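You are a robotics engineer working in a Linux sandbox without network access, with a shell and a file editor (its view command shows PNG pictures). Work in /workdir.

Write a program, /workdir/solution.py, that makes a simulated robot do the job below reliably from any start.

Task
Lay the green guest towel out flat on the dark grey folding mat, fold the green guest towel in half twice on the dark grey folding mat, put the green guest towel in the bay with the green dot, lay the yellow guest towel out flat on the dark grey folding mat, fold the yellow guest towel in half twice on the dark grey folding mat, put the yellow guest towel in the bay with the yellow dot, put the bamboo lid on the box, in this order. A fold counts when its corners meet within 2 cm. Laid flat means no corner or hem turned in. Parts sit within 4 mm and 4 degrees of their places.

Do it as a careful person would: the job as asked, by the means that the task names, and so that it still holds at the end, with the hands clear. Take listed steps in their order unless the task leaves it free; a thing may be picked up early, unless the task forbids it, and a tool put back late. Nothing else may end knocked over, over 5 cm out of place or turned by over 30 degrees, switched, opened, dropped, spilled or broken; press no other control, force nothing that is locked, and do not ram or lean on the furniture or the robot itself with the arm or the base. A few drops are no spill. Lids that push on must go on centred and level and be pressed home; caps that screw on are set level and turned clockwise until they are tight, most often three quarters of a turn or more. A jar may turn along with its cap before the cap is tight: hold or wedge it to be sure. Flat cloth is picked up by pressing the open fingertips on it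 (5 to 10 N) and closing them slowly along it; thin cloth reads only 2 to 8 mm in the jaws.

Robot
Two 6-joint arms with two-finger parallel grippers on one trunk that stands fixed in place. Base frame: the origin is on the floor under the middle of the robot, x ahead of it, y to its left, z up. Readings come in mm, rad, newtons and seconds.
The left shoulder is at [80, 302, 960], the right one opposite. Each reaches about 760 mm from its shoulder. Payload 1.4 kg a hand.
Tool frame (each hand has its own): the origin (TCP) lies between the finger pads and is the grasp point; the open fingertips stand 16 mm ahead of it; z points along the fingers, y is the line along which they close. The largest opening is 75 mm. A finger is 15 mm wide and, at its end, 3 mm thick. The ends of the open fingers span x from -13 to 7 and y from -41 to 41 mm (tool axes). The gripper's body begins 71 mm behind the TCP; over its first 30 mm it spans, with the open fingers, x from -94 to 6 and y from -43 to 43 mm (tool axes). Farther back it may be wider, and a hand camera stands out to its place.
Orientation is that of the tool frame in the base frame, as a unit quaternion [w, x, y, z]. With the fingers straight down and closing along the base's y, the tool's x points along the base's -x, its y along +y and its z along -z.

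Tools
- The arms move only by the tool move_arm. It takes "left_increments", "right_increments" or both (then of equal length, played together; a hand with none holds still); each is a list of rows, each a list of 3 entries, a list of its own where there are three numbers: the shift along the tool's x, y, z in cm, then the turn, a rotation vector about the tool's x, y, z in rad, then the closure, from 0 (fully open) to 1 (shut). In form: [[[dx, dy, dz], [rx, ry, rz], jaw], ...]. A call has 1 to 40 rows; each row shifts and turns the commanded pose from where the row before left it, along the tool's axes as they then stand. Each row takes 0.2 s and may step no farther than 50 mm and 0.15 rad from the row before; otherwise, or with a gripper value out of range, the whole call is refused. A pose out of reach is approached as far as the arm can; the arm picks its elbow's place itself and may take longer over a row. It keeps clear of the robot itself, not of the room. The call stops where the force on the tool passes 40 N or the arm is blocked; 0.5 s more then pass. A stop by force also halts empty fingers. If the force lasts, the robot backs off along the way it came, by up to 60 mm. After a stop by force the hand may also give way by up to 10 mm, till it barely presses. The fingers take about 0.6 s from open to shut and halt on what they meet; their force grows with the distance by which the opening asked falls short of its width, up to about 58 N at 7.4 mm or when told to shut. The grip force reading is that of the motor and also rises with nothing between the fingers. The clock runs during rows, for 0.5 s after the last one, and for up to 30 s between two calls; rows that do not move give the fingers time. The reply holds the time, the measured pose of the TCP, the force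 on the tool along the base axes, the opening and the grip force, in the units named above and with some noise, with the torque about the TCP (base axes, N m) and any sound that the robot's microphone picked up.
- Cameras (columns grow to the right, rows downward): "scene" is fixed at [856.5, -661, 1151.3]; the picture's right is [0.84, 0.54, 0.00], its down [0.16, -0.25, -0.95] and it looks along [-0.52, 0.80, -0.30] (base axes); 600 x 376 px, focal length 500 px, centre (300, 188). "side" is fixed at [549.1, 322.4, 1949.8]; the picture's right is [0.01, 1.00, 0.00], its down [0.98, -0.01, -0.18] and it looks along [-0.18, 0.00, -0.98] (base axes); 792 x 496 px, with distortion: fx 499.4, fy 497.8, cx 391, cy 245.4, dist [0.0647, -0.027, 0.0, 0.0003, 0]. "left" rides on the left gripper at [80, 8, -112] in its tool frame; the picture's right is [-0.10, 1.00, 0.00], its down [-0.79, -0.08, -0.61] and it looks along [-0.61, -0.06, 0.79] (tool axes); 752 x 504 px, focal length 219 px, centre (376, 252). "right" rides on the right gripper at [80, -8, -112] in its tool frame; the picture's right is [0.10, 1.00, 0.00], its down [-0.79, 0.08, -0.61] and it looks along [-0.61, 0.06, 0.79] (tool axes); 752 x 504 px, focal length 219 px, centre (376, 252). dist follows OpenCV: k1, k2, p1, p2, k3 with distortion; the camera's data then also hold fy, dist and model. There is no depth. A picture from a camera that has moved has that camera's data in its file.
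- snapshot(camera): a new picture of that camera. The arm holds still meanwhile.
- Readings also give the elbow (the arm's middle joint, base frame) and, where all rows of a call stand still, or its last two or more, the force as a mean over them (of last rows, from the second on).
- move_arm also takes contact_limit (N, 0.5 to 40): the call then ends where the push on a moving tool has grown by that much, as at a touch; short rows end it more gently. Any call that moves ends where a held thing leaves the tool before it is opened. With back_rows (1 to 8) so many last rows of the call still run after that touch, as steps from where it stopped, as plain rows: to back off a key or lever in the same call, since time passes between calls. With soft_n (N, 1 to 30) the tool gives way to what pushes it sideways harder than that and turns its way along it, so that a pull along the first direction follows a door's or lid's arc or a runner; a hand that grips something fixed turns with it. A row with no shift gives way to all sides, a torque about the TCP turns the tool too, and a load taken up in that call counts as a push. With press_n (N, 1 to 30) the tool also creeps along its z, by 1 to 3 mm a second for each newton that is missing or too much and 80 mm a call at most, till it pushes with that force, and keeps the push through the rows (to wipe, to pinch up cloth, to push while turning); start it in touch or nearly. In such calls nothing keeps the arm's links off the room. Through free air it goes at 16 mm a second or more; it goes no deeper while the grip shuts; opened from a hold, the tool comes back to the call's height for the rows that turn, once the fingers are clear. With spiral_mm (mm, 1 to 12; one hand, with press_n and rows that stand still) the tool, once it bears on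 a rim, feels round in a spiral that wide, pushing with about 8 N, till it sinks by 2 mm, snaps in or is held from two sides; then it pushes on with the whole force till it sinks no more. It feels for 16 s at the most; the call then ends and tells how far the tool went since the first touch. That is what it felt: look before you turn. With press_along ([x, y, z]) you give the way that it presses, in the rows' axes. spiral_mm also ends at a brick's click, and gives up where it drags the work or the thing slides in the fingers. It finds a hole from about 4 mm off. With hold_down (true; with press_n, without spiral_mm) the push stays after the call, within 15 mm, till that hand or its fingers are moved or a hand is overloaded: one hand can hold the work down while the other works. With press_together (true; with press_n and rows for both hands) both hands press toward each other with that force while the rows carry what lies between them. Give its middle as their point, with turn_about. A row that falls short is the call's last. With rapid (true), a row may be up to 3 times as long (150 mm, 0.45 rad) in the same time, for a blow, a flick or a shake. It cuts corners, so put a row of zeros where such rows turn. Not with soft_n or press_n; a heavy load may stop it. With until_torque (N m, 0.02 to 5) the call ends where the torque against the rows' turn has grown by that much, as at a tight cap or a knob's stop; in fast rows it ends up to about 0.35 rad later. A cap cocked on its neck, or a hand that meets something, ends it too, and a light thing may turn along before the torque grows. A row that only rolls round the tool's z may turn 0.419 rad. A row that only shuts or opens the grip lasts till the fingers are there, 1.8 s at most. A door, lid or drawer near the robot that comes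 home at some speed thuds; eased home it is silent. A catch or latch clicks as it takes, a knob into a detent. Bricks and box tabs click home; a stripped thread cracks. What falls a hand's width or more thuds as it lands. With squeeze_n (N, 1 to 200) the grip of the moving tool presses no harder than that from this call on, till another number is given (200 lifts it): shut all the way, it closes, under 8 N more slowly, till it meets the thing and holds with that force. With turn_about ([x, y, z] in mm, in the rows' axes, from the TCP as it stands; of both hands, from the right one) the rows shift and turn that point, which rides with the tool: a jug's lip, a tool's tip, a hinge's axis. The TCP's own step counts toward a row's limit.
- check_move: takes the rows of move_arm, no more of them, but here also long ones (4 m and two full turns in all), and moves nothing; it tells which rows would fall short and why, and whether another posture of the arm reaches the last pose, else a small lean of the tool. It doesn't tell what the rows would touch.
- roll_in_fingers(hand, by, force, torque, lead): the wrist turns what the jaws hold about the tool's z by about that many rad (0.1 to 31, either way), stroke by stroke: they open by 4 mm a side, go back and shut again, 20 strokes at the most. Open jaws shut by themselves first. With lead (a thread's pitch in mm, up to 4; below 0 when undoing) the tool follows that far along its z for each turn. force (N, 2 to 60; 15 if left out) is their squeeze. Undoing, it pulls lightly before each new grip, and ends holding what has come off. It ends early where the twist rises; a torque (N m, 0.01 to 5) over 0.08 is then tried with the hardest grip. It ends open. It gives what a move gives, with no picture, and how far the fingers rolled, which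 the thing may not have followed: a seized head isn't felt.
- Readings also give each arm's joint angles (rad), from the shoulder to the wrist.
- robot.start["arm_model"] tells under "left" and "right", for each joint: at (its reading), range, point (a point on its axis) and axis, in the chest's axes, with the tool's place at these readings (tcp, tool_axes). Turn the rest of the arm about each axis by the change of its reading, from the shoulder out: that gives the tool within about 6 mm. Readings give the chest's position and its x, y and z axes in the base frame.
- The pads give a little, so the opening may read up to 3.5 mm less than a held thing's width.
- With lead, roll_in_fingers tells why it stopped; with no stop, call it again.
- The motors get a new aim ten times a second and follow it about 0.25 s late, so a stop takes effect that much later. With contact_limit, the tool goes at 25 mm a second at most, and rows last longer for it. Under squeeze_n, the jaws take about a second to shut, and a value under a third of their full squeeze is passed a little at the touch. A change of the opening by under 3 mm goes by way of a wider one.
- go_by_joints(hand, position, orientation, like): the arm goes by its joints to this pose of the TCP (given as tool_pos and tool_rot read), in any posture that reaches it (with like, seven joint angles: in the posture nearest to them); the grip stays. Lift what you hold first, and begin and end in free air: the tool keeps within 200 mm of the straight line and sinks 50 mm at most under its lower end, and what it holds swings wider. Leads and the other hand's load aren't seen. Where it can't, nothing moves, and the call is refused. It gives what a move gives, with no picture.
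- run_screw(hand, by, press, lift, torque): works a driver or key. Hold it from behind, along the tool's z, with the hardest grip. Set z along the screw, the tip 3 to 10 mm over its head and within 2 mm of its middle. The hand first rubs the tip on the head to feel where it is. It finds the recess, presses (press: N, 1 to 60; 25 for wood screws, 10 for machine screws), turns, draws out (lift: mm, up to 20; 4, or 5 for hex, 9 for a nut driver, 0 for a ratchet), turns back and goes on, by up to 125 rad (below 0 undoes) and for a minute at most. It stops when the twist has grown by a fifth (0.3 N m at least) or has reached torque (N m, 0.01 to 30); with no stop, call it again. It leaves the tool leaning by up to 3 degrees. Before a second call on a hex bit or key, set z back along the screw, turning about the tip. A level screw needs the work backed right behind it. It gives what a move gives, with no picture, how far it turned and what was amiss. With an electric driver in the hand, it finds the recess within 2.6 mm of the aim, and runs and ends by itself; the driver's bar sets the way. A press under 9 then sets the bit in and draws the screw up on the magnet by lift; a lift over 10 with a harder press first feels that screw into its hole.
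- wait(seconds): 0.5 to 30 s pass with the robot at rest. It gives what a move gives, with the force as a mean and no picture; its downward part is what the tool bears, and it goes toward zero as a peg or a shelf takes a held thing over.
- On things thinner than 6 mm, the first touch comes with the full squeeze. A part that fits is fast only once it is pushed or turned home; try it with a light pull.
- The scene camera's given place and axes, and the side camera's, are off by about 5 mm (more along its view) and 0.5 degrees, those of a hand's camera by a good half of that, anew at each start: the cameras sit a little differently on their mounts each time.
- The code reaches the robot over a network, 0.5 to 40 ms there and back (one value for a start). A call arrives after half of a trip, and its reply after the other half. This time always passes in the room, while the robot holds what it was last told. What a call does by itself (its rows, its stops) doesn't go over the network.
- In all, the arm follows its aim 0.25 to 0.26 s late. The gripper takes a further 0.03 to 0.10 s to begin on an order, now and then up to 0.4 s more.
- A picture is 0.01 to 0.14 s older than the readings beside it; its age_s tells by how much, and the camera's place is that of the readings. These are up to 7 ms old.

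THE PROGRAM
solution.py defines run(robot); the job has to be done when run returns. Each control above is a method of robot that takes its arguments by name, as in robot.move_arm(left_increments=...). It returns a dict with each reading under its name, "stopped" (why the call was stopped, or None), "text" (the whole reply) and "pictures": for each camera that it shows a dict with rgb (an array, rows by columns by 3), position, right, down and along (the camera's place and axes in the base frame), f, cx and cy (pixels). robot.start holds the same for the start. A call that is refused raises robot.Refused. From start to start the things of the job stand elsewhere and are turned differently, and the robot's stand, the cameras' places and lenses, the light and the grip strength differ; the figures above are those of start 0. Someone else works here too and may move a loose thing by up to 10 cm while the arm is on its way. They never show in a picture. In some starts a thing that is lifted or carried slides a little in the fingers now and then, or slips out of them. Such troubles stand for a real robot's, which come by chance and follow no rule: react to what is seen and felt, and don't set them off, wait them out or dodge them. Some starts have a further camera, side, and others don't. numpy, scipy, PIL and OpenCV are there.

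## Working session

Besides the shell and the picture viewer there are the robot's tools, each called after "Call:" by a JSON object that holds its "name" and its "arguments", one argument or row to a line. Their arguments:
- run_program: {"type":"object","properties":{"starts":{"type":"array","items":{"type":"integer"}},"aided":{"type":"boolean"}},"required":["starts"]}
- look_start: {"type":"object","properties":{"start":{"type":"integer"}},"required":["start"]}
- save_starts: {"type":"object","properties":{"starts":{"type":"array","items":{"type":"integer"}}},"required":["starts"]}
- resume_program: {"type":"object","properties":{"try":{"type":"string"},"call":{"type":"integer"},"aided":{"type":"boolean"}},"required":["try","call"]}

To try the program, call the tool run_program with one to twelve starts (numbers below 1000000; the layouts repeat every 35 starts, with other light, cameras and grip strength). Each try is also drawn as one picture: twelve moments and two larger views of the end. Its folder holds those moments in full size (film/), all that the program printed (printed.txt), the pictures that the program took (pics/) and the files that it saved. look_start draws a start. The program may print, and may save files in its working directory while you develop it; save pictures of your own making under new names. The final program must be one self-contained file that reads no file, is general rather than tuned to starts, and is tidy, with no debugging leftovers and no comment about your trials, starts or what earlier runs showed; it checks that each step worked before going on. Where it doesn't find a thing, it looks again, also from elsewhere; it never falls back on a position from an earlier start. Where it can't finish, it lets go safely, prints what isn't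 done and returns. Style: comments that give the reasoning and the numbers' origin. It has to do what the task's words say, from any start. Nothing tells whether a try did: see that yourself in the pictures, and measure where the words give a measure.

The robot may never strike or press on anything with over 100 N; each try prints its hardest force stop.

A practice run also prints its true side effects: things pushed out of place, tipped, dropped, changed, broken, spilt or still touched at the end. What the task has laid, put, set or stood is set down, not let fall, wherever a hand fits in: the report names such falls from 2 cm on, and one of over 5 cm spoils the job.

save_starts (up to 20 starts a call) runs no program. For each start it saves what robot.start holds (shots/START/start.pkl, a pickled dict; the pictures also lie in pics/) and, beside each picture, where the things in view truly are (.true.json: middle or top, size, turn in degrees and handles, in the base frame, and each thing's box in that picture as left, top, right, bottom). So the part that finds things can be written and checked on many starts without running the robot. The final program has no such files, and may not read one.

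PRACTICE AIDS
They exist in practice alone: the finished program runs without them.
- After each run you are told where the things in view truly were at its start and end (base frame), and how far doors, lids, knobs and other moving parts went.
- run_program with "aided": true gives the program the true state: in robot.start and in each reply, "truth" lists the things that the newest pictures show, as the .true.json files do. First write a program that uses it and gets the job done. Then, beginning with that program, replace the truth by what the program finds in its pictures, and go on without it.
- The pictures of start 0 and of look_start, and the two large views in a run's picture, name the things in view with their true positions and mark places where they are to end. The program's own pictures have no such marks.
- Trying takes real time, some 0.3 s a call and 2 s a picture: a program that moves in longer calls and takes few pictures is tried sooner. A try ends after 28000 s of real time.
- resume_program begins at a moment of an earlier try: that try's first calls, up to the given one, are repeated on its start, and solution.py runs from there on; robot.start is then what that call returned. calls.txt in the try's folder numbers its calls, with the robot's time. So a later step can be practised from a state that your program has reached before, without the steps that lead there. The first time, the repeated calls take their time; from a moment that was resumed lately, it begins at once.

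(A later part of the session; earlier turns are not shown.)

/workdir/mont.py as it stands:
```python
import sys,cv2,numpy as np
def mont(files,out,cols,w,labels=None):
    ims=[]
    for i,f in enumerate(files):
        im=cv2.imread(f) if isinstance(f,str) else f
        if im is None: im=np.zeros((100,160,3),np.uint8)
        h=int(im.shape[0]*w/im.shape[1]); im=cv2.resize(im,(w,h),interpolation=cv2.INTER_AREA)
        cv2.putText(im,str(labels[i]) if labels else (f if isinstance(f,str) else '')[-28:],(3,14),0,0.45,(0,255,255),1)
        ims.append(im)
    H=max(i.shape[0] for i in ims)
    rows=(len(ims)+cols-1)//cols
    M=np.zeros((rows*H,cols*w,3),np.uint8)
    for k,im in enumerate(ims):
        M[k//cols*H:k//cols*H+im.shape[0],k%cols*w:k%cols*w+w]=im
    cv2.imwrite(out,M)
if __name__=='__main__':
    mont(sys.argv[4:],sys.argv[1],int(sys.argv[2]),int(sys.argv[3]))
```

Call:
{"name": "run_program", "arguments": {
  "starts": [2],
  "aided": true
}}

```text
start 2: the program ran to its end; ended at 15 s after 18 calls; force stops 0; side effects: none; picture: runs/004_start2/film.png
truly, at the start (base frame, mm): green guest towel middle [463.0, 152.0, 756.0], its own corners [[463.0, 207.0, 743.0], [392.0, 158.0, 743.0], [470.0, 22.0, 747.0], [580.0, 229.0, 777.0]], 44% lying open; dark grey folding mat top [415.0, 5.0, 740.0], turned -90.0 degrees; bay with the green dot top [335.0, 365.0, 746.0], turned -90.0 degrees; yellow guest towel middle [385.0, -138.0, 754.0], its own corners [[426.0, -129.0, 743.0], [338.0, -201.0, 743.0], [366.0, -108.0, 772.0], [508.0, -44.0, 743.0]], 49% lying open; bay with the yellow dot top [505.0, 365.0, 746.0], turned -90.0 degrees; bamboo lid middle [404.0, -323.0, 758.0], turned -85.0 degrees; bamboo towel box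 middle [420.0, 365.0, 767.0], turned -90.0 degrees
truly, at the end (base frame, mm): green guest towel middle [463.0, 152.0, 756.0], its own corners [[463.0, 207.0, 743.0], [392.0, 158.0, 743.0], [470.0, 22.0, 747.0], [580.0, 229.0, 777.0]], 44% lying open; dark grey folding mat top [415.0, 5.0, 740.0], turned -90.0 degrees; bay with the green dot top [335.0, 365.0, 746.0], turned -90.0 degrees; yellow guest towel middle [385.0, -138.0, 754.0], its own corners [[426.0, -129.0, 743.0], [338.0, -201.0, 743.0], [366.0, -108.0, 772.0], [508.0, -44.0, 743.0]], 49% lying open; bay with the yellow dot top [505.0, 365.0, 746.0], turned -90.0 degrees; bamboo lid middle [404.0, -323.0, 758.0], turned -85.0 degrees; bamboo towel box middle [420.0, 365.0, 767.0], turned -90.0 degrees
01, -0.002, 1.0, 0.0]
right_wrist_force: [0.0, 0.4, -0.8]
right_ft_torque: [0.0, 0.0, 0.02]
right_grip_width: 75.0
right_grip_force: 0.1
right_joint angles: [0.609, 0.393, 0.0, 1.405, 1.344, 1.573, 0.606]
right_elbow: [159.0, -231.0, 1204.0]
left joints allow a turn about the tool's z of: [2.618, -1.571]
chest position: [0.1, -0.1, 960.0]
chest axes: [[1.0, 0.0, 0.0], [0.0, 1.0, 0.0], [0.0, 0.0, 1.0]]
move_arm real 0.9 sim 15.0 pics [] None
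time: 15.0
left_tool_pos: [298.4, 152.1, 865.9]
left_tool_rot: [-0.004, 0.0, 1.0, 0.003]
left_wrist_force: [-0.3, -0.4, -0.8]
left_ft_torque: [-0.04, -0.02, -0.01]
left_grip_width: 0.0
left_grip_force: 40.4
left_joint angles: [0.483, 0.279, 0.0, 1.972, 0.899, 1.571, 0.482]
left_elbow: [141.8, 257.1, 1214.0]
right_tool_pos: [322.2, -86.7, 967.1]
right_tool_rot: [0.001, -0.002, 1.0, 0.0]
right_wrist_force: [-0.3, 0.0, -0.1]
right_ft_torque: [-0.02, 0.01, 0.01]
right_grip_width: 75.0
right_grip_force: 0.0
right_joint angles: [0.609, 0.393, 0.0, 1.405, 1.344, 1.573, 0.606]
right_elbow: [159.0, -231.0, 1204.0]
left joints allow a turn about the tool's z of: [2.618, -1.571]
chest position: [0.1, -0.1, 960.0]
chest axes: [[1.0, 0.0, 0.0], [0.0, 1.0, 0.0], [0.0, 0.0, 1.0]]
snapshot real 1.1 sim None pics ['left'] None
[{'name': 'green guest towel', 'centre': [463.0, 152.0, 756.0], 'corners': [[470.0, 22.0, 747.0], [588.0, 198.0, 757.0], [547.0, 236.0, 758.0], [355.0, 154.0, 743.0]], 'top_z': 792.0, 'own_corners': [[463.0, 207.0, 743.0], [392.0, 158.0, 743.0], [470.0, 22.0, 747.0], [580.0, 229.0, 777.0]], 'lies_open': 0.44}, {'name': 'dark grey folding mat', 'top': [415.0, 5.0, 740.0], 'size': [510.0, 370.0], 'yaw': -90.0}, {'name': 'bay with the green dot', 'top': [335.0, 365.0, 746.0], 'size': [160.0, 160.0], 'yaw': -90.0}, {'name': 'yellow guest towel', 'centre': [385.0, -138.0, 754.0], 'corners': [[489.0, -158.0, 748.0], [508.0, -44.0, 743.0], [344.0, -31.0, 751.0], [317.0, -218.0, 755.0]], 'top_z': 787.0, 'own_corners': [[426.0, -129.0, 743.0], [338.0, -201.0, 743.0], [366.0, -108.0, 772.0], [508.0, -44.0, 743.0]], 'lies_open': 0.49}, {'name': 'bay with the yellow dot', 'top': [505.0, 365.0, 746.0], 'size': [160.0, 160.0], 'yaw': -90.0}, {'name': 'bamboo lid', 'centre': [404.0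, -323.0, 758.0], 'size': [176.0, 346.0, 35.0], 'yaw': -85.0, 'tilt': 0, 'foot_top_z': [740.0, 775.0]}, {'name': 'bamboo towel box', 'centre': [420.0, 365.0, 767.0], 'size': [176.0, 346.0, 55.0], 'yaw': -90.0, 'tilt': 0, 'foot_top_z': [740.0, 795.0]}]
```

```bash
cd /workdir; ls; ls -R tries 2>/dev/null | head -60
```

```text
kin.py
mont.py
pics
runs
shots
solution.py
start0
summ.py
view
```

```bash
cd /workdir; ls -R runs | head -60; cat runs/004_start2/calls.txt; grep -v "^right_\|^chest\|left_elbow" runs/004_start2/printed.txt | cut -c1-600
```

```text
runs:
004_start2

runs/004_start2:
calls.txt
film
film.png
pics
printed.txt
solution.py

runs/004_start2/film:
00_0s.png
01_0s.png
02_5s.png
03_5s.png
04_5s.png
05_6s.png
06_6s.png
07_11s.png
08_11s.png
09_11s.png
10_15s.png
11_15s.png

runs/004_start2/pics:
000_left.json
000_left.png
000_right.json
000_right.png
000_scene.json
000_scene.png
000_side.json
000_side.png
007_left.json
007_left.png
008_side.json
008_side.png
009_scene.json
009_scene.png
010_right.json
010_right.png
017_left.json
017_left.png
020_left.json
020_left.png
1 2.6 s wait
2 3.5 s move_arm
3 4.2 s move_arm
4 5.3 s move_arm
5 6.1 s move_arm
6 6.1 s snapshot
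7 6.1 s snapshot
8 6.1 s snapshot
9 6.2 s snapshot
10 6.2 s check_move
11 7.3 s move_arm
12 10.1 s move_arm
13 11.2 s move_arm
14 12.7 s move_arm
15 12.7 s snapshot
16 13.9 s move_arm
17 15.0 s move_arm
18 15.0 s snapshot
/workdir/runs/004_start2 ['.link', 'solution.py', 'printed.txt', 'pics'] ['Refused', 'start']
[{'name': 'green guest towel', 'centre': [463.0, 152.0, 756.0], 'corners': [[470.0, 22.0, 747.0], [588.0, 198.0, 757.0], [547.0, 236.0, 758.0], [355.0, 154.0, 743.0]], 'top_z': 792.0, 'own_corners': [[463.0, 207.0, 743.0], [392.0, 158.0, 743.0], [470.0, 22.0, 747.0], [580.0, 229.0, 777.0]], 'lies_open': 0.44}, {'name': 'dark grey folding mat', 'top': [415.0, 5.0, 740.0], 'size': [510.0, 370.0], 'yaw': -90.0}, {'name': 'bay with the green dot', 'top': [335.0, 365.0, 746.0], 'size': [160.0, 160.0], 'yaw': -90.0}, {'name': 'yellow guest towel', 'centre': [385.0, -138.0, 754.0], 'corners': [[489.0
wait real 1.6 sim 2.6 pics [] None
time: 2.6
left_tool_pos: [300.2, 148.6, 967.7]
left_tool_rot: [0.003, 0.0, 1.0, -0.001]
left_wrist_force: [0.6, 0.0, -0.1]
left_mean force: [-0.38, 0.04, 0.04]
left_ft_torque: [-0.05, 0.03, 0.0]
left_grip_width: 75.0
left_grip_force: 0.0
left_joint angles: [0.49, 0.183, 0.0, 1.672, 1.279, 1.573, 0.49]
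move_arm real 0.8 sim 3.5 pics [] None
[348.7, 148.8, 950.8] [0.005, 0.0, 1.0, -0.001] [-3.7, 1.4, -1.1]
move_arm real 0.5 sim 4.2 pics [] None
[349.3, 148.6, 950.2] [0.001, 0.0, 1.0, 0.001] [-1.0, 0.2, 0.0]
move_arm real 0.8 sim 5.3 pics [] None
[399.8, 149.3, 849.5] [0.0, 0.0, 1.0, 0.002] [-2.2, 1.2, -0.5]
move_arm real 1.2 sim 6.1 pics [] None
[399.7, 149.2, 849.7] [0.0, 0.0, 1.0, 0.002] [-1.5, -0.2, -0.6]
time: 6.1
left_tool_pos: [399.7, 149.2, 849.7]
left_tool_rot: [0.0, 0.0, 1.0, 0.002]
left_wrist_force: [-1.5, -0.2, -0.6]
left_mean force: [-1.01, 0.42, -0.07]
left_ft_torque: [0.0, 0.02, 0.06]
left_grip_width: 75.0
left_grip_force: 0.1
left_joint angles: [0.375, 0.627, 0.0, 1.524, 0.993, 1.574, 0.375]
left joints allow a turn about the tool's z of: [2.443, -1.745]
snapshot real 0.9 sim None pics ['left'] None
snapshot real 1.1 sim None pics ['side'] None
snapshot real 0.6 sim None pics ['scene'] None
snapshot real 0.7 sim None pics ['right'] None
taken
['stopped', 'text', 'taken', 'truth', 'pictures']
check_move real 0.3 sim None pics [] None
{'stopped': None, 'text': 'left hand would fall short: row 4, 5, 6, 7, 8, 9 (row 4: joint 4 at its end (1 is at the shoulder); short by 37.0 mm and 0.0 rad; no clear posture reaches the last pose from here)', 'left hand would fall short': 'row 4, 5, 6, 7, 8, 9 (row 4: joint 4 at its end (1 is at the shoulder); short by 37.0 mm and 0.0 rad; no clear posture reaches the last pose from here)', 'truth': [{'name': 'green guest towel', 'centre': [463.0, 152.0, 756.0], 'corners': [[470.0, 22.0, 747.0], [588.0, 198.0, 757.0], [547.0, 236.0, 758.0], [355.0, 154.0, 743.0]], 'top_z': 792.0, 'own_corners'
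move_arm real 0.9 sim 7.3 pics [] None
[301.2, 151.4, 799.1] [-0.002, -0.001, 1.0, 0.003] [2.4, -1.1, -0.7]
move_arm real 2.0 sim 10.1 pics [] stopped in row 11 (left hand): the force on the tool changed by as much as was asked; the commanded pose now lies on the row's line, as far along as the tool got
time: 10.1
left_tool_pos: [301.2, 149.7, 756.8]
left_tool_rot: [0.004, 0.0, 1.0, -0.002]
left_wrist_force: [1.5, -0.4, 1.8]
left_ft_torque: [-0.07, -0.05, 0.01]
left_grip_width: 75.0
left_grip_force: 0.1
left_joint angles: [0.485, 0.534, 0.0, 2.129, 0.469, 1.573, 0.485]
left joints allow a turn about the tool's z of: [2.618, -1.571]
stopped in row 11 (left hand): the force on the tool changed by as much as was asked; the commanded pose now lies on the row's line, as far along as the tool got
move_arm real 0.8 sim 11.2 pics [] None
time: 11.2
left_tool_pos: [300.1, 150.5, 757.0]
left_tool_rot: [-0.001, 0.0, 1.0, 0.001]
left_wrist_force: [-0.3, 0.3, 0.2]
left_mean force: [-0.75, 0.25, 0.94]
left_ft_torque: [0.0, 0.03, -0.01]
left_grip_width: 75.0
left_grip_force: 0.1
left_joint angles: [0.485, 0.538, 0.0, 2.124, 0.482, 1.573, 0.485]
left joints allow a turn about the tool's z of: [2.618, -1.571]
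move_arm real 1.6 sim 12.7 pics [] None
time: 12.7
left_tool_pos: [300.6, 150.3, 755.7]
left_tool_rot: [0.0, 0.0, 1.0, 0.0]
left_wrist_force: [-0.9, 1.3, 5.6]
left_mean force: [-0.86, 1.19, 5.4]
left_ft_torque: [-0.18, -0.05, 0.01]
left_grip_width: 75.0
left_grip_force: 0.1
left_joint angles: [0.485, 0.539, 0.0, 2.124, 0.476, 1.571, 0.485]
left joints allow a turn about the tool's z of: [2.618, -1.571]
snapshot real 1.0 sim None pics ['left'] None
move_arm real 0.9 sim 13.9 pics [] None
time: 13.9
left_tool_pos: [298.7, 151.8, 806.5]
left_tool_rot: [-0.003, 0.0, 1.0, 0.002]
left_wrist_force: [0.3, 0.2, -1.2]
left_ft_torque: [-0.03, -0.01, -0.01]
left_grip_width: 75.0
left_grip_force: 0.0
left_joint angles: [0.483, 0.401, 0.0, 2.079, 0.668, 1.571, 0.483]
left joints allow a turn about the tool's z of: [2.618, -1.571]
move_arm real 0.9 sim 15.0 pics [] None
time: 15.0
left_tool_pos: [298.4, 152.1, 865.9]
left_tool_rot: [-0.004, 0.0, 1.0, 0.003]
left_wrist_force: [-0.3, -0.4, -0.8]
left_ft_torque: [-0.04, -0.02, -0.01]
left_grip_width: 0.0
left_grip_force: 40.4
left_joint angles: [0.483, 0.279, 0.0, 1.972, 0.899, 1.571, 0.482]
left joints allow a turn about the tool's z of: [2.618, -1.571]
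snapshot real 1.1 sim None pics ['left'] None
[{'name': 'green guest towel', 'centre': [463.0, 152.0, 756.0], 'corners': [[470.0, 22.0, 747.0], [588.0, 198.0, 757.0], [547.0, 236.0, 758.0], [355.0, 154.0, 743.0]], 'top_z': 792.0, 'own_corners': [[463.0, 207.0, 743.0], [392.0, 158.0, 743.0], [470.0, 22.0, 747.0], [580.0, 229.0, 777.0]], 'lies_open': 0.44}, {'name': 'dark grey folding mat', 'top': [415.0, 5.0, 740.0], 'size': [510.0, 370.0], 'yaw': -90.0}, {'name': 'bay with the green dot', 'top': [335.0, 365.0, 746.0], 'size': [160.0, 160.0], 'yaw': -90.0}, {'name': 'yellow guest towel', 'centre': [385.0, -138.0, 754.0], 'corners': [[489.0
```

View /workdir/runs/004_start2/film.png

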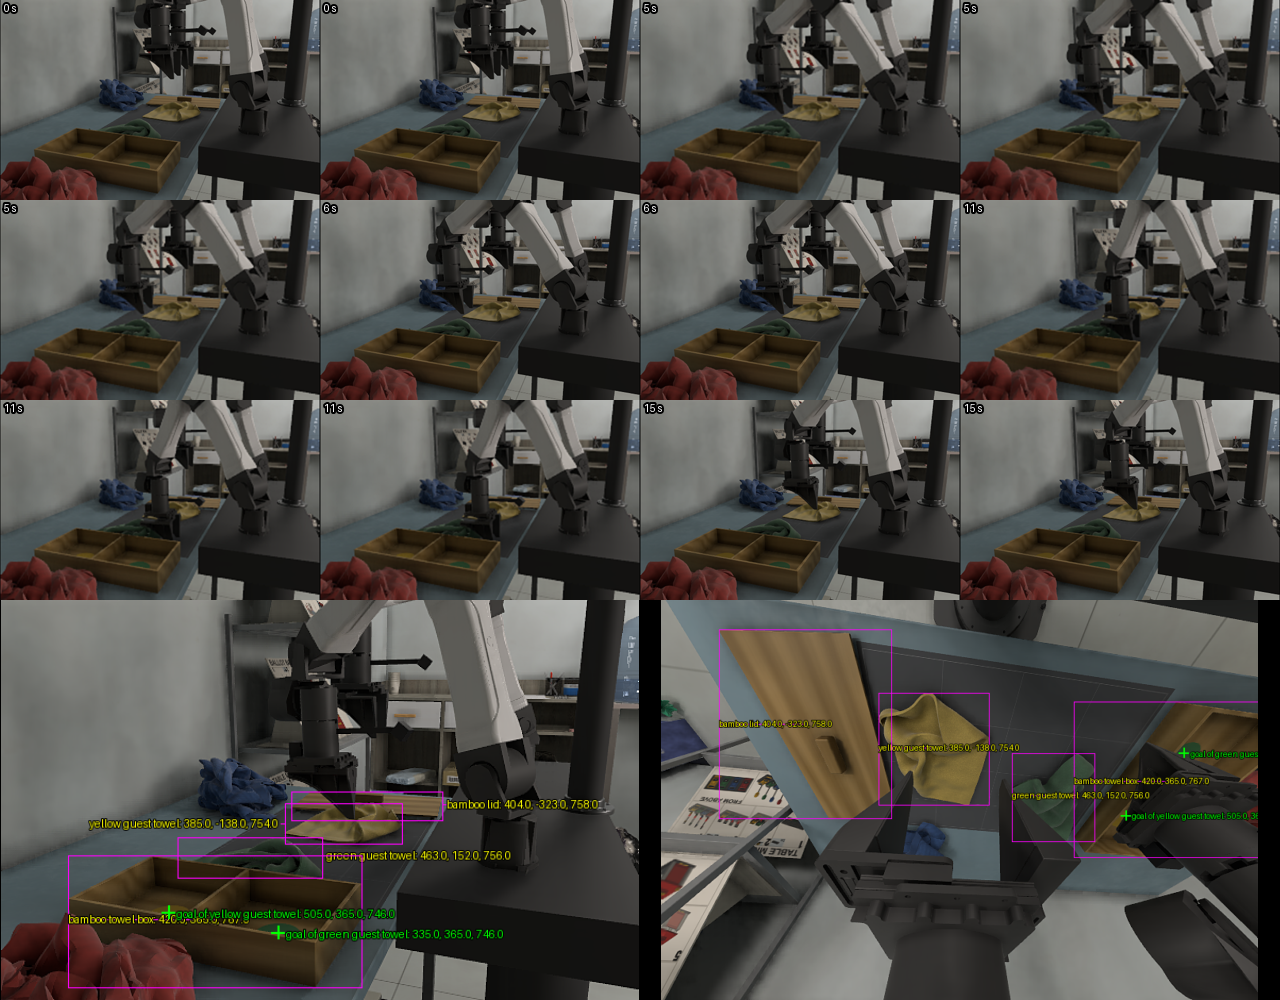

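```bash
cd /workdir; cat > dev.py <<'E'
import numpy as np, time, pickle, os, cv2
from scipy.spatial.transform import Rotation as Ro
D=np.diag([-1.,1,-1]); Z=np.array([0,0,1.])
AX={'left':np.array([60,300.]),'right':np.array([60,-300.])}
def rv(v): return Ro.from_rotvec(v).as_matrix()
def pose(r,h):
    q=r[h+'_tool_rot']; return np.array(r[h+'_tool_pos']),Ro.from_quat([q[1],q[2],q[3],q[0]]).as_matrix()
def V(*a): return np.array(a,float)
def down(h,p,yaw=None,tilt=0):
    """fingers down, leaning outward by tilt deg; yaw (deg) of the tool about z (0: closing along y); None: radial"""
    d=np.array(p[:2])-AX[h]; az=np.arctan2(d[1],d[0])
    y=az if yaw is None else np.radians(yaw)
    return rv(np.radians(tilt)*V(np.sin(az),-np.cos(az),0))@rv(Z*y)@D
class Dev:
    def __init__(s,robot):
        s.robot=robot; s.r=robot.start; s.t0=time.time()
        s.cmd={h:pose(s.r,h) for h in AX}; s.jaw={h:1-s.r[h+'_grip_width']/75 if s.r[h+'_grip_width']>12 else 1. for h in AX}
        s.f=open('log.txt','w'); s.n=0; s.truth=s.r.get('truth'); s.shots=[]
    def log(s,*a): print('[%.0f/%.1f]'%(time.time()-s.t0,s.r['time']),*a,file=s.f,flush=True)
    def T(s,name): return [t for t in s.truth if name in t['name']][0]
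    def corners(s,c='green'): return np.array(s.T(c+' guest')['own_corners'])
    def snap(s,tag,*cams):
        for c in cams:
            r=s.robot.snapshot(camera=c); s.truth=r.get('truth',s.truth); P=r['pictures'][c]
            s.n+=1; cv2.imwrite(f's{s.n:03d}_{tag}_{c}.png',P['rgb'][...,::-1])
            s.shots.append(dict(file=f's{s.n:03d}_{tag}_{c}.png',cam=c,pic={k:v for k,v in P.items() if k!='rgb'},truth=s.truth,r={k:v for k,v in s.r.items() if k not in('pictures','truth','text')}))
            pickle.dump(s.shots,open('shots.pkl','wb'))
        if s.truth:
            for t in s.truth:
                if 'guest' in t['name']: s.log('  ',tag,t['name'][:6],np.array(t['own_corners']).astype(int).tolist(),t['lies_open'],t['top_z'])
    def rows(s,h,poses):
        p,R=s.cmd[h]; out=[]
        for p1,R1,j in poses:
            out.append([list(R.T@(p1-p)/10),list(Ro.from_matrix(R.T@R1).as_rotvec()),float(j)]); p,R=p1,R1
        return out
    def play(s,paths,**k):
        n=len(next(iter(paths.values())))
        for a in range(0,n,40):
            kw={h+'_increments':s.rows(h,P[a:a+40]) for h,P in paths.items()}
            s.r=s.robot.move_arm(**kw,**k)
            for h,P in paths.items():
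                p,R,j=P[a:a+40][-1]; s.jaw[h]=j
                s.cmd[h]=(p,R)
                if s.r['stopped'] or 'press_n' in k: s.cmd[h]=pose(s.r,h)
                s.log(h,'cmd',p.round(),'at',s.r[h+'_tool_pos'],'F',s.r.get(h+'_mean force',s.r[h+'_wrist_force']),'w',s.r[h+'_grip_width'],s.r[h+'_grip_force'],(s.r['stopped'] or '')[:90],[l for l in s.r['text'].split('\n') if 'short' in l or 'sound' in l or 'heard' in l])
            if s.r['stopped']: return False
        return True
    def go(s,step=40,turn=0.14,hold=0,n=1,opts={},**tg):
        """tg: hand=(p,R,jaw) or a list of them"""
        tg={h:(w if isinstance(w,list) else [w]) for h,w in tg.items()}
        cur={h:(*s.cmd[h],s.jaw[h]) for h in tg}; paths={h:[] for h in tg}
        for i in range(len(next(iter(tg.values())))):
            m=n; nx={}
            for h in tg:
                w=tuple(tg[h][i])+(None,)*3
                nx[h]=tuple(c if x is None else (np.array(x,float)) for x,c in zip(w,cur[h]))
                m=max(m,int(np.ceil(np.linalg.norm(nx[h][0]-cur[h][0])/step)),int(np.ceil(Ro.from_matrix(cur[h][1].T@nx[h][1]).magnitude()/turn)))
            for h in tg:
                (p0,R0,j0),(p1,R1,j1)=cur[h],nx[h]; w=Ro.from_matrix(R0.T@R1).as_rotvec()
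                paths[h]+=[(p0+(p1-p0)*t,R0@rv(w*t),j0+(j1-j0)*t) for t in np.arange(1,m+1)/m]
            cur=nx
        for h in tg: paths[h]+=[paths[h][-1]]*hold
        return s.play(paths,**opts)
    def pinch(s,width=40,force=7,**tg):
        """tg: hand=(xy,R)"""
        j=1-width/75
        s.go(**{h:(V(*xy[:2],830),R,j) for h,(xy,R) in tg.items()})
        s.go(**{h:(V(*xy[:2],740+6-16*R[2,2]),R,j) for h,(xy,R) in tg.items()},step=20)
        s.go(**{h:() for h in tg},n=3,opts=dict(press_n=force))
        s.go(**{h:(None,None,1) for h in tg},n=6,hold=2)
    def park(s,*hs):
        s.go(**{h:(V(250,AX[h][1]*1.1,1000),down(h,V(250,AX[h][1]*1.1),0,10)) for h in hs})
E
cat > solution.py <<'E'
import sys; sys.path.insert(0,'/workdir')
from dev import *
def run(robot):
    d=Dev(robot)
    d.park('left')
    c=d.corners('yellow')[3]; m=np.array(d.T('yellow guest')['centre'])
    u=(m-c)[:2]; u/=np.linalg.norm(u)
    p=c[:2]+u*30
    R=down('right',p,None,8)
    d.pinch(right=(p,R))
    d.snap('pinch','right','side')
    d.go(right=(V(*p,850),))
    d.snap('lift','right','left')
    q=V(400,-100,1200)
    d.go(right=[(V(430,-100,950),down('right',q,None,20)),(q,down('right',q,None,60))])
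    d.snap('hang','right','left','scene','side')
    d.go(right=[(V(420,-200,1150),down('right',q,None,50)),(V(420,-130,1050),down('right',q,None,35)),(V(420,130,800),down('right',V(420,130),None,25))],step=30)
    d.snap('laid','left','side')
    d.go(right=(None,None,0.5),hold=2)
    d.go(right=(V(400,100,900),))
    d.park('right')
    d.snap('end','left','side')
E
cat > show.py <<'E'
import sys,glob,re
from mont import mont
run=sorted(glob.glob('runs/*'))[-1] if sys.argv[1]=='last' else glob.glob('runs/'+sys.argv[1]+'*')[0]
fs=[f for f in sorted(glob.glob(run+'/s[0-9]*.png')) if re.search(sys.argv[4] if len(sys.argv)>4 else '.',f.split('/')[-1])]
mont(fs,'view/a.png',int(sys.argv[2]),int(sys.argv[3]),[f.split('/')[-1][:-4] for f in fs])
E
```

```text
(no output)
```

Call:
{"name": "run_program", "arguments": {
  "starts": [2],
  "aided": true
}}

```text
start 2: the program ran to its end; ended at 23 s after 23 calls; force stops 0; side effects: none; picture: runs/005_start2/film.png
truly, at the start (base frame, mm): green guest towel middle [463.0, 152.0, 756.0], its own corners [[463.0, 207.0, 743.0], [392.0, 158.0, 743.0], [470.0, 22.0, 747.0], [580.0, 229.0, 777.0]], 44% lying open; dark grey folding mat top [415.0, 5.0, 740.0], turned -90.0 degrees; bay with the green dot top [335.0, 365.0, 746.0], turned -90.0 degrees; yellow guest towel middle [385.0, -138.0, 754.0], its own corners [[426.0, -129.0, 743.0], [338.0, -201.0, 743.0], [366.0, -108.0, 772.0], [508.0, -44.0, 743.0]], 49% lying open; bay with the yellow dot top [505.0, 365.0, 746.0], turned -90.0 degrees; bamboo lid middle [404.0, -323.0, 758.0], turned -85.0 degrees; bamboo towel box middle [420.0, 365.0, 767.0], turned -90.0 degrees
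truly, at the end (base frame, mm): green guest towel middle [463.0, 152.0, 756.0], its own corners [[463.0, 207.0, 743.0], [392.0, 158.0, 743.0], [472.0, 21.0, 747.0], [580.0, 229.0, 776.0]], 44% lying open; dark grey folding mat top [415.0, 5.0, 740.0], turned -90.0 degrees; bay with the green dot top [335.0, 365.0, 746.0], turned -90.0 degrees; yellow guest towel middle [388.0, -137.0, 754.0], its own corners [[426.0, -129.0, 743.0], [338.0, -201.0, 743.0], [368.0, -108.0, 771.0], [514.0, -40.0, 743.0]], 50% lying open; bay with the yellow dot top [505.0, 365.0, 746.0], turned -90.0 degrees; bamboo lid middle [404.0, -323.0, 758.0], turned -85.0 degrees; bamboo towel box middle [420.0, 365.0, 767.0], turned -90.0 degrees; red t-shirt middle [430.0, 628.0, 770.0], its own corners (two of the hem, then the upper outer ends) [[383.0, 793.0, 750.0], [447.0, 708.0, 810.0], [558.0, 671.0, 751.0], [331.0, 721.0, 782.0]], the middle of its top edge [493.0, 478.0, 752.0], 19% lying open
```

```bash
cd /workdir; cat $(ls -d runs/* | tail -1)/log.txt; python3 show.py last 4 490
```

```text
[1/1.6] left cmd [ 250.  330. 1000.] at [249.3, 330.1, 1000.1] F [0.7, 0.5, 1.4] w 75.0 0.1  []
[3/3.4] right cmd [484. -62. 830.] at [483.9, -61.9, 831.1] F [-5.9, -4.4, 0.0] w 40.0 0.0  []
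[4/4.7] right cmd [484. -62. 762.] at [484.3, -60.9, 765.3] F [-0.3, -0.3, 0.6] w 40.0 0.0  []
[6/5.9] right cmd [484. -62. 762.] at [485.0, -60.4, 761.4] F [-3.14, -1.63, 2.53] w 40.0 0.1  []
[13/8.6] right cmd [485. -60. 761.] at [486.2, -59.5, 761.3] F [-0.52, -0.24, 2.93] w 0.0 39.9  []
[16/8.6]    pinch green  [[463, 207, 743], [392, 158, 743], [470, 22, 747], [580, 229, 777]] 0.44 792.0
[16/8.6]    pinch yellow [[426, -129, 743], [338, -201, 743], [368, -108, 771], [507, -38, 743]] 0.48 791.0
[18/9.8] right cmd [484. -62. 850.] at [481.5, -62.7, 839.4] F [-3.7, -1.5, -2.2] w 0.0 40.4  []
[20/9.8]    lift green  [[463, 207, 743], [392, 158, 743], [470, 22, 747], [580, 229, 777]] 0.44 792.0
[20/9.8]    lift yellow [[426, -129, 743], [338, -201, 743], [368, -108, 771], [514, -40, 743]] 0.5 791.0
[22/12.4] right cmd [ 400. -100. 1200.] at [403.2, -101.0, 1189.0] F [0.8, -0.4, 0.6] w 0.0 40.2  []
[26/12.4]    hang green  [[463, 207, 743], [392, 158, 743], [470, 22, 747], [580, 229, 777]] 0.44 792.0
[26/12.4]    hang yellow [[426, -129, 743], [338, -201, 743], [368, -108, 771], [514, -40, 743]] 0.5 791.0
[30/17.6] right cmd [420. 130. 800.] at [419.8, 129.1, 793.2] F [-3.4, -3.7, 0.4] w 0.0 40.7  []
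[33/17.6]    laid green  [[463, 207, 743], [392, 158, 743], [470, 22, 747], [580, 229, 777]] 0.44 789.0
[33/17.6]    laid yellow [[426, -129, 743], [338, -201, 743], [368, -108, 771], [514, -40, 743]] 0.5 791.0
[36/19.0] right cmd [420. 130. 800.] at [420.2, 130.0, 794.1] F [-1.87, -2.0, 0.15] w 38.1 0.0  []
[39/20.1] right cmd [400. 100. 900.] at [398.9, 99.8, 891.2] F [-1.5, -0.7, -0.9] w 38.1 0.0  []
[41/23.0] right cmd [ 250. -330. 1000.] at [249.8, -330.9, 990.5] F [-0.7, 0.7, -1.9] w 38.1 0.1  []
[44/23.0]    end green  [[463, 207, 743], [392, 158, 743], [472, 21, 747], [580, 229, 776]] 0.44 791.0
[44/23.0]    end yellow [[426, -129, 743], [338, -201, 743], [368, -108, 771], [514, -40, 743]] 0.5 791.0
```

View /workdir/view/a.png

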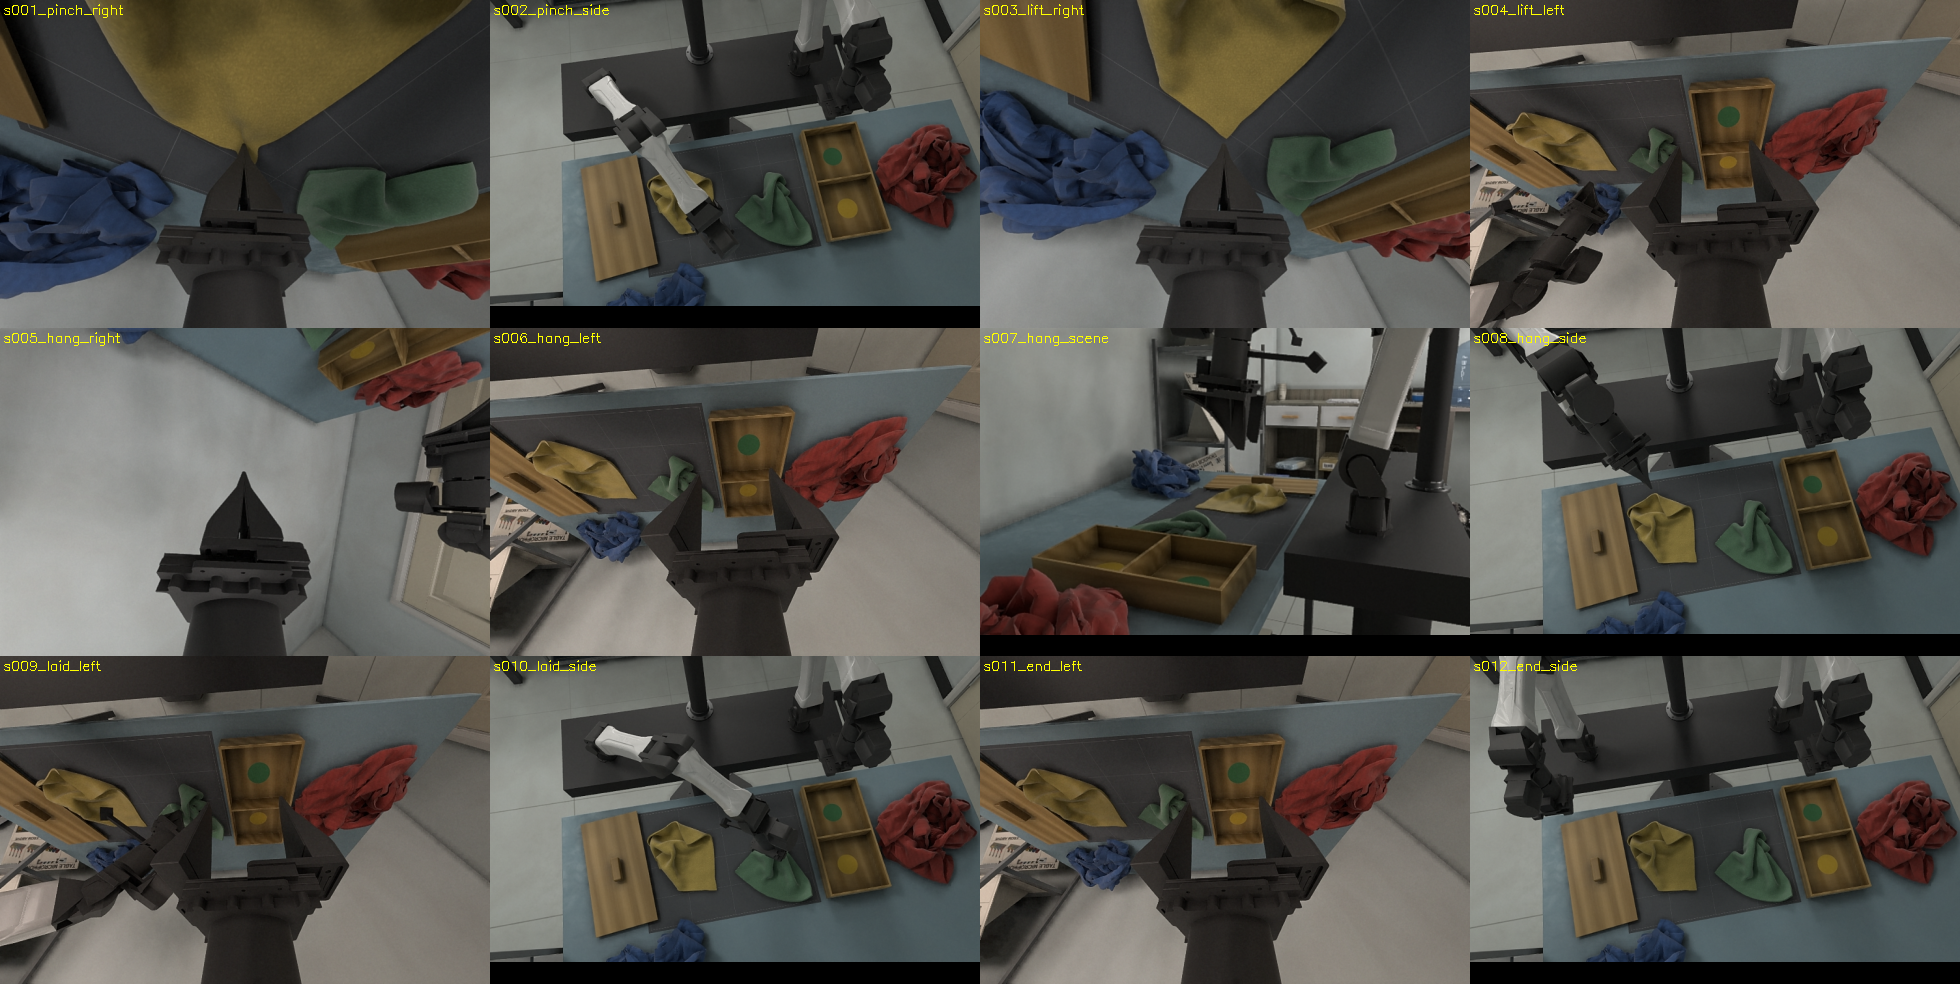

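```bash
cd /workdir; python3 - <<'E'
s=open('dev.py').read()
a=s.index('    def pinch('); b=s.index('    def park(')
s=s[:a]+'''    def sync(s,*hs):
        s.go(**{h:() for h in hs},n=2)
        for h in hs: s.cmd[h]=pose(s.r,h)
    def pinch(s,width=40,force=7,nclose=6,npress=6,z=830,up=40,**tg):
        """tg: hand=(xy,R)"""
        j=1-width/75
        s.go(**{h:(V(*xy[:2],z),R,j) for h,(xy,R) in tg.items()})
        s.go(**{h:(V(*xy[:2],740+2-16*R[2,2]),R,j) for h,(xy,R) in tg.items()},step=20)
        s.go(**{h:() for h in tg},n=npress,opts=dict(press_n=force))
        s.go(**{h:(None,None,1) for h in tg},n=nclose,hold=2,opts=dict(press_n=force))
        if up:
            s.go(**{h:(s.cmd[h][0]+Z*up,) for h in tg},step=15,hold=2)
            for h in tg: s.cmd[h]=pose(s.r,h)
'''+s[b:]
open('dev.py','w').write(s)
E
cat > solution.py <<'E'
import sys; sys.path.insert(0,'/workdir')
from dev import *
def run(robot):
    d=Dev(robot)
    d.park('left')
    for i,(w,f,nc,ins,dy) in enumerate([(40,8,6,35,0),(60,8,8,40,0),(30,8,6,35,0),(50,12,8,35,0),(50,8,8,25,90),(50,5,8,40,0)]):
        d.log('---',w,f,nc,ins,dy)
        c=d.corners('yellow')[3]; m=np.array(d.T('yellow guest')['centre'])
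        u=(m-c)[:2]; u/=np.linalg.norm(u)
        p=c[:2]+u*ins
        R=down('right',p,np.degrees(np.arctan2(-u[1],-u[0]))-dy,0 if dy else 5)
        d.pinch(width=w,force=f,nclose=nc,up=60,right=(p,R))
        d.snap('lift%d'%i,'right')
        d.go(right=(V(*(p-u*5),765),),step=20)
        d.go(right=(None,None,0.3),hold=2)
        d.go(right=(V(*p,850),))
        d.snap('free%d'%i,'right')
E
```

```text
(no output)
```

Call:
{"name": "run_program", "arguments": {
  "starts": [2],
  "aided": true
}}

```text
start 2: the program ran to its end; ended at 92 s after 61 calls; force stops 0; side effects: none; picture: runs/006_start2/film.png
truly, at the start (base frame, mm): green guest towel middle [463.0, 152.0, 756.0], its own corners [[463.0, 207.0, 743.0], [392.0, 158.0, 743.0], [470.0, 22.0, 747.0], [580.0, 229.0, 777.0]], 44% lying open; dark grey folding mat top [415.0, 5.0, 740.0], turned -90.0 degrees; bay with the green dot top [335.0, 365.0, 746.0], turned -90.0 degrees; yellow guest towel middle [385.0, -138.0, 754.0], its own corners [[426.0, -129.0, 743.0], [338.0, -201.0, 743.0], [366.0, -108.0, 772.0], [508.0, -44.0, 743.0]], 49% lying open; bay with the yellow dot top [505.0, 365.0, 746.0], turned -90.0 degrees; bamboo lid middle [404.0, -323.0, 758.0], turned -85.0 degrees; bamboo towel box middle [420.0, 365.0, 767.0], turned -90.0 degrees
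truly, at the end (base frame, mm): green guest towel middle [463.0, 152.0, 756.0], its own corners [[463.0, 207.0, 743.0], [392.0, 158.0, 743.0], [470.0, 22.0, 747.0], [580.0, 229.0, 777.0]], 44% lying open; dark grey folding mat top [415.0, 5.0, 740.0], turned -90.0 degrees; bay with the green dot top [335.0, 365.0, 746.0], turned -90.0 degrees; yellow guest towel middle [426.0, -126.0, 752.0], its own corners [[462.0, -126.0, 743.0], [339.0, -197.0, 743.0], [421.0, -100.0, 748.0], [580.0, -52.0, 743.0]], 53% lying open; bay with the yellow dot top [505.0, 365.0, 746.0], turned -90.0 degrees; bamboo lid middle [404.0, -323.0, 758.0], turned -85.0 degrees; blue t-shirt middle [727.0, -228.0, 780.0], its own corners (two of the hem, then the upper outer ends) [[738.0, -225.0, 789.0], [694.0, -366.0, 781.0], [739.0, -257.0, 840.0], [586.0, -131.0, 743.0]], the middle of its top edge [631.0, -216.0, 768.0], 15% lying open; bamboo towel box middle [420.0, 365.0, 767.0], turned -90.0 degrees; red t-shirt middle [430.0, 628.0, 770.0], its own corners (two of the hem, then the upper outer ends) [[383.0, 793.0, 750.0], [447.0, 708.0, 810.0], [558.0, 671.0, 751.0], [331.0, 721.0, 782.0]], the middle of its top edge [493.0, 478.0, 752.0], 19% lying open
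```

```bash
cd /workdir; grep -v green $(ls -d runs/* | tail -1)/log.txt; python3 show.py last 4 490
```

```text
[2/1.6] left cmd [ 250.  330. 1000.] at [249.3, 330.1, 999.9] F [0.1, 0.1, 0.9] w 75.0 0.1  []
[2/1.6] --- 40 8 6 35 0
[3/3.3] right cmd [480. -65. 830.] at [480.7, -65.8, 831.3] F [-5.8, -3.6, -0.4] w 40.0 0.0  []
[5/4.6] right cmd [480. -65. 758.] at [480.6, -64.3, 762.1] F [-5.4, -3.3, 1.3] w 40.0 0.1  []
[10/6.3] right cmd [480. -65. 758.] at [480.7, -63.9, 759.9] F [-2.88, -1.72, 4.7] w 40.0 0.5  []
[20/9.7] right cmd [481. -64. 760.] at [484.9, -62.2, 759.4] F [-0.53, -0.05, 8.43] w 0.0 42.6  []
[24/11.4] right cmd [485. -62. 819.] at [481.0, -63.9, 788.7] F [-2.35, -1.45, -0.64] w 0.0 42.2  []
[25/11.4]    lift0 yellow [[426, -129, 743], [338, -201, 743], [371, -108, 770], [518, -43, 743]] 0.5 791.0
[27/12.4] right cmd [484. -62. 765.] at [484.5, -61.2, 769.8] F [-3.9, -1.9, 0.4] w 0.0 42.3  []
[30/13.9] right cmd [484. -62. 765.] at [485.0, -61.0, 769.9] F [-2.05, -1.17, 0.11] w 52.1 0.1  []
[32/15.0] right cmd [480. -65. 850.] at [480.3, -66.6, 849.7] F [-4.6, -2.0, -1.2] w 52.1 0.0  []
[33/15.0]    free0 yellow [[426, -129, 743], [338, -201, 743], [371, -108, 770], [518, -43, 743]] 0.5 791.0
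[33/15.0] --- 60 8 8 40 0
[34/15.8] right cmd [486. -67. 830.] at [487.3, -66.4, 836.3] F [1.7, 1.1, 1.1] w 60.1 0.1  []
[37/17.1] right cmd [486. -67. 758.] at [487.4, -65.9, 765.5] F [-5.3, -2.1, 1.2] w 60.1 0.0  []
[45/18.8] right cmd [486. -67. 758.] at [487.7, -66.0, 760.1] F [-2.74, -1.54, 3.85] w 60.1 0.0  []
[86/27.4] right cmd [488. -66. 760.] at [491.8, -62.7, 758.9] F [-2.87, -1.43, 8.92] w 7.1 7.7  []
[95/29.1] right cmd [492. -63. 819.] at [488.7, -65.5, 784.3] F [-0.12, -0.04, -1.03] w 6.8 7.1  []
[97/29.1]    lift1 yellow [[426, -129, 743], [338, -201, 743], [382, -112, 763], [514, -49, 790]] 0.44 791.0
[100/29.9] right cmd [490. -64. 765.] at [491.1, -62.6, 771.5] F [-3.2, -0.9, 0.8] w 6.8 6.4  []
[105/31.2] right cmd [490. -64. 765.] at [491.9, -63.2, 770.8] F [-0.36, -0.1, 0.21] w 52.7 0.0  []
[107/32.3] right cmd [486. -67. 850.] at [487.6, -66.0, 852.8] F [2.0, 1.1, -1.2] w 52.7 0.0  []
[108/32.3]    free1 yellow [[428, -130, 743], [338, -201, 743], [382, -111, 762], [535, -48, 749]] 0.51 790.0
[108/32.3] --- 30 8 6 35 0
[110/33.6] right cmd [506. -67. 830.] at [503.3, -67.4, 830.5] F [1.1, -0.1, -0.6] w 29.4 0.1  []
[114/34.9] right cmd [506. -67. 758.] at [507.1, -65.5, 763.1] F [1.9, 1.5, -0.1] w 29.4 0.0  []
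[122/36.6] right cmd [506. -67. 758.] at [508.2, -65.2, 760.2] F [-2.27, -1.03, 3.47] w 29.4 0.0  []
[139/40.1] right cmd [508. -65. 760.] at [511.5, -63.9, 759.3] F [-2.98, -1.46, 7.61] w 0.0 42.6  []
[146/41.9] right cmd [512. -64. 819.] at [512.2, -64.4, 791.1] F [-2.0, -1.0, 0.27] w 0.0 42.1  []
[147/41.9]    lift2 yellow [[432, -131, 743], [338, -201, 743], [388, -109, 753], [540, -44, 743]] 0.52 789.0
[150/42.9] right cmd [510. -64. 765.] at [509.6, -66.0, 765.1] F [5.9, 3.3, 0.1] w 0.0 42.2  []
[158/45.3] right cmd [510. -64. 765.] at [508.2, -65.7, 763.7] F [2.01, 0.84, -0.36] w 52.7 0.0  []
[162/46.5] right cmd [506. -67. 850.] at [502.9, -69.2, 849.3] F [-1.2, -1.0, 0.3] w 52.7 0.0  []
[163/46.5]    free2 yellow [[432, -131, 743], [338, -201, 743], [388, -109, 753], [540, -44, 743]] 0.52 789.0
[163/46.5] --- 50 12 8 35 0
[166/47.7] right cmd [511. -63. 830.] at [502.3, -70.3, 848.9] F [-0.1, 0.4, -0.7] w 49.6 0.1  ["right hand out of reach, approached as far as the arm can: row 1 (row 1: the arm can't take that pose from this posture; short by 21.0 mm and 0.017 rad)"]
[168/49.1] right cmd [511. -63. 758.] at [504.8, -66.9, 781.7] F [0.1, -0.2, 0.5] w 49.6 0.1  []
[174/50.8] right cmd [511. -63. 758.] at [506.4, -65.8, 761.1] F [-2.91, -1.86, 2.41] w 49.6 0.1  []
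[219/59.5] right cmd [506. -66. 761.] at [509.9, -64.0, 758.4] F [-3.86, -1.96, 11.85] w 6.2 10.8  []
[229/61.2] right cmd [510. -64. 818.] at [506.9, -66.0, 771.5] F [-2.14, -1.29, -0.12] w 5.9 8.6  []
[231/61.2]    lift3 yellow [[440, -129, 743], [338, -201, 743], [398, -109, 749], [535, -49, 776]] 0.46 784.0
[235/62.1] right cmd [515. -61. 765.] at [514.2, -61.1, 767.0] F [-2.8, -1.6, 1.0] w 5.9 9.1  []
[241/63.6] right cmd [515. -61. 765.] at [513.6, -61.8, 766.0] F [0.12, -0.1, -0.02] w 52.1 0.1  []
[243/64.6] right cmd [511. -63. 850.] at [512.0, -62.9, 793.4] F [-1.0, -0.3, -0.8] w 52.1 0.0  ["right hand out of reach, approached as far as the arm can: row 2 (row 2: the arm can't take that pose from this posture; short by 29.0 mm and 0.0 rad)"]
[244/64.6]    free3 yellow [[447, -128, 743], [338, -200, 743], [403, -106, 749], [557, -44, 746]] 0.52 783.0
[244/64.6] --- 50 8 8 25 90
[246/65.4] right cmd [536. -57. 830.] at [510.0, -61.8, 792.4] F [1.4, 0.7, -1.1] w 52.1 0.0  ["right hand out of reach, approached as far as the arm can: row 1 (row 1: the arm can't take that pose from this posture; short by 3.0 mm and 0.07 rad)"]
[250/66.8] right cmd [536. -57. 758.] at [516.5, -59.9, 758.7] F [-3.1, -2.0, 11.2] w 50.2 0.0  []
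[258/68.5] right cmd [536. -57. 758.] at [516.2, -58.6, 759.0] F [-2.03, -0.88, 10.35] w 50.2 0.1  []
[272/71.2] right cmd [516. -59. 759.] at [520.6, -57.5, 759.6] F [-0.74, -0.4, 9.56] w 4.3 55.5  []
[277/71.9] right cmd [521. -58. 820.] at [517.1, -59.2, 762.1] F [0.7, 0.0, 1.9] w 4.3 55.0  ["right hand out of reach, approached as far as the arm can: row 1 (row 1: the arm can't take that pose from this posture; short by 22.0 mm and 0.035 rad)"]
[279/71.9]    lift4 yellow [[455, -125, 743], [339, -197, 743], [413, -103, 749], [552, -40, 768]] 0.46 784.0
[283/72.7] right cmd [540. -54. 765.] at [517.0, -59.0, 762.1] F [-0.3, 0.9, 1.8] w 4.3 54.9  ["right hand out of reach, approached as far as the arm can: row 1 (row 1: the arm can't take that pose from this posture; short by 11.0 mm and 0.0 rad)"]
[292/74.2] right cmd [540. -54. 765.] at [520.5, -57.1, 763.4] F [-0.43, -0.3, 0.58] w 51.8 0.0  []
[296/75.2] right cmd [536. -57. 850.] at [516.0, -60.5, 803.1] F [0.8, -0.4, -1.0] w 51.8 0.1  ["right hand out of reach, approached as far as the arm can: row 2 (row 2: the arm can't take that pose from this posture; short by 10.0 mm and 0.0 rad)"]
[297/75.2]    free4 yellow [[456, -125, 743], [339, -197, 743], [413, -103, 749], [567, -40, 743]] 0.52 783.0
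[297/75.2] --- 50 5 8 40 0
[299/76.4] right cmd [533. -60. 830.] at [513.2, -62.7, 786.3] F [0.7, 0.2, -0.1] w 49.6 0.1  []
[306/77.8] right cmd [533. -60. 758.] at [514.4, -61.3, 757.9] F [-1.4, -0.4, 14.7] w 49.6 0.2  []
[315/79.5] right cmd [533. -60. 758.] at [513.7, -60.5, 759.1] F [1.31, 0.61, 10.86] w 49.6 0.0  []
[343/87.6] right cmd [514. -60. 759.] at [516.4, -60.0, 759.7] F [0.3, 0.15, 7.51] w 4.3 54.6  []
[352/89.3] right cmd [516. -60. 820.] at [513.5, -62.6, 796.8] F [-1.77, -0.94, 0.28] w 4.0 55.3  []
[354/89.3]    lift5 yellow [[461, -125, 743], [339, -197, 743], [421, -101, 748], [556, -40, 798]] 0.47 800.0
[358/90.1] right cmd [537. -58. 765.] at [514.5, -62.6, 795.7] F [-3.2, -1.9, 0.1] w 4.0 54.9  ["right hand out of reach, approached as far as the arm can: row 1 (row 1: the arm can't take that pose from this posture; short by 20.0 mm and 0.0 rad)"]
[364/91.6] right cmd [537. -58. 765.] at [514.0, -62.2, 795.2] F [-0.48, -0.54, 0.13] w 52.7 0.1  []
[366/92.4] right cmd [533. -60. 850.] at [511.1, -64.2, 809.7] F [1.9, 1.5, -0.7] w 52.7 0.1  ["right hand out of reach, approached as far as the arm can: row 1 (row 1: the arm can't take that pose from this posture; short by 10.0 mm and 0.0 rad)"]
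[367/92.4]    free5 yellow [[462, -126, 743], [339, -197, 743], [421, -100, 748], [580, -52, 743]] 0.53 783.0
```

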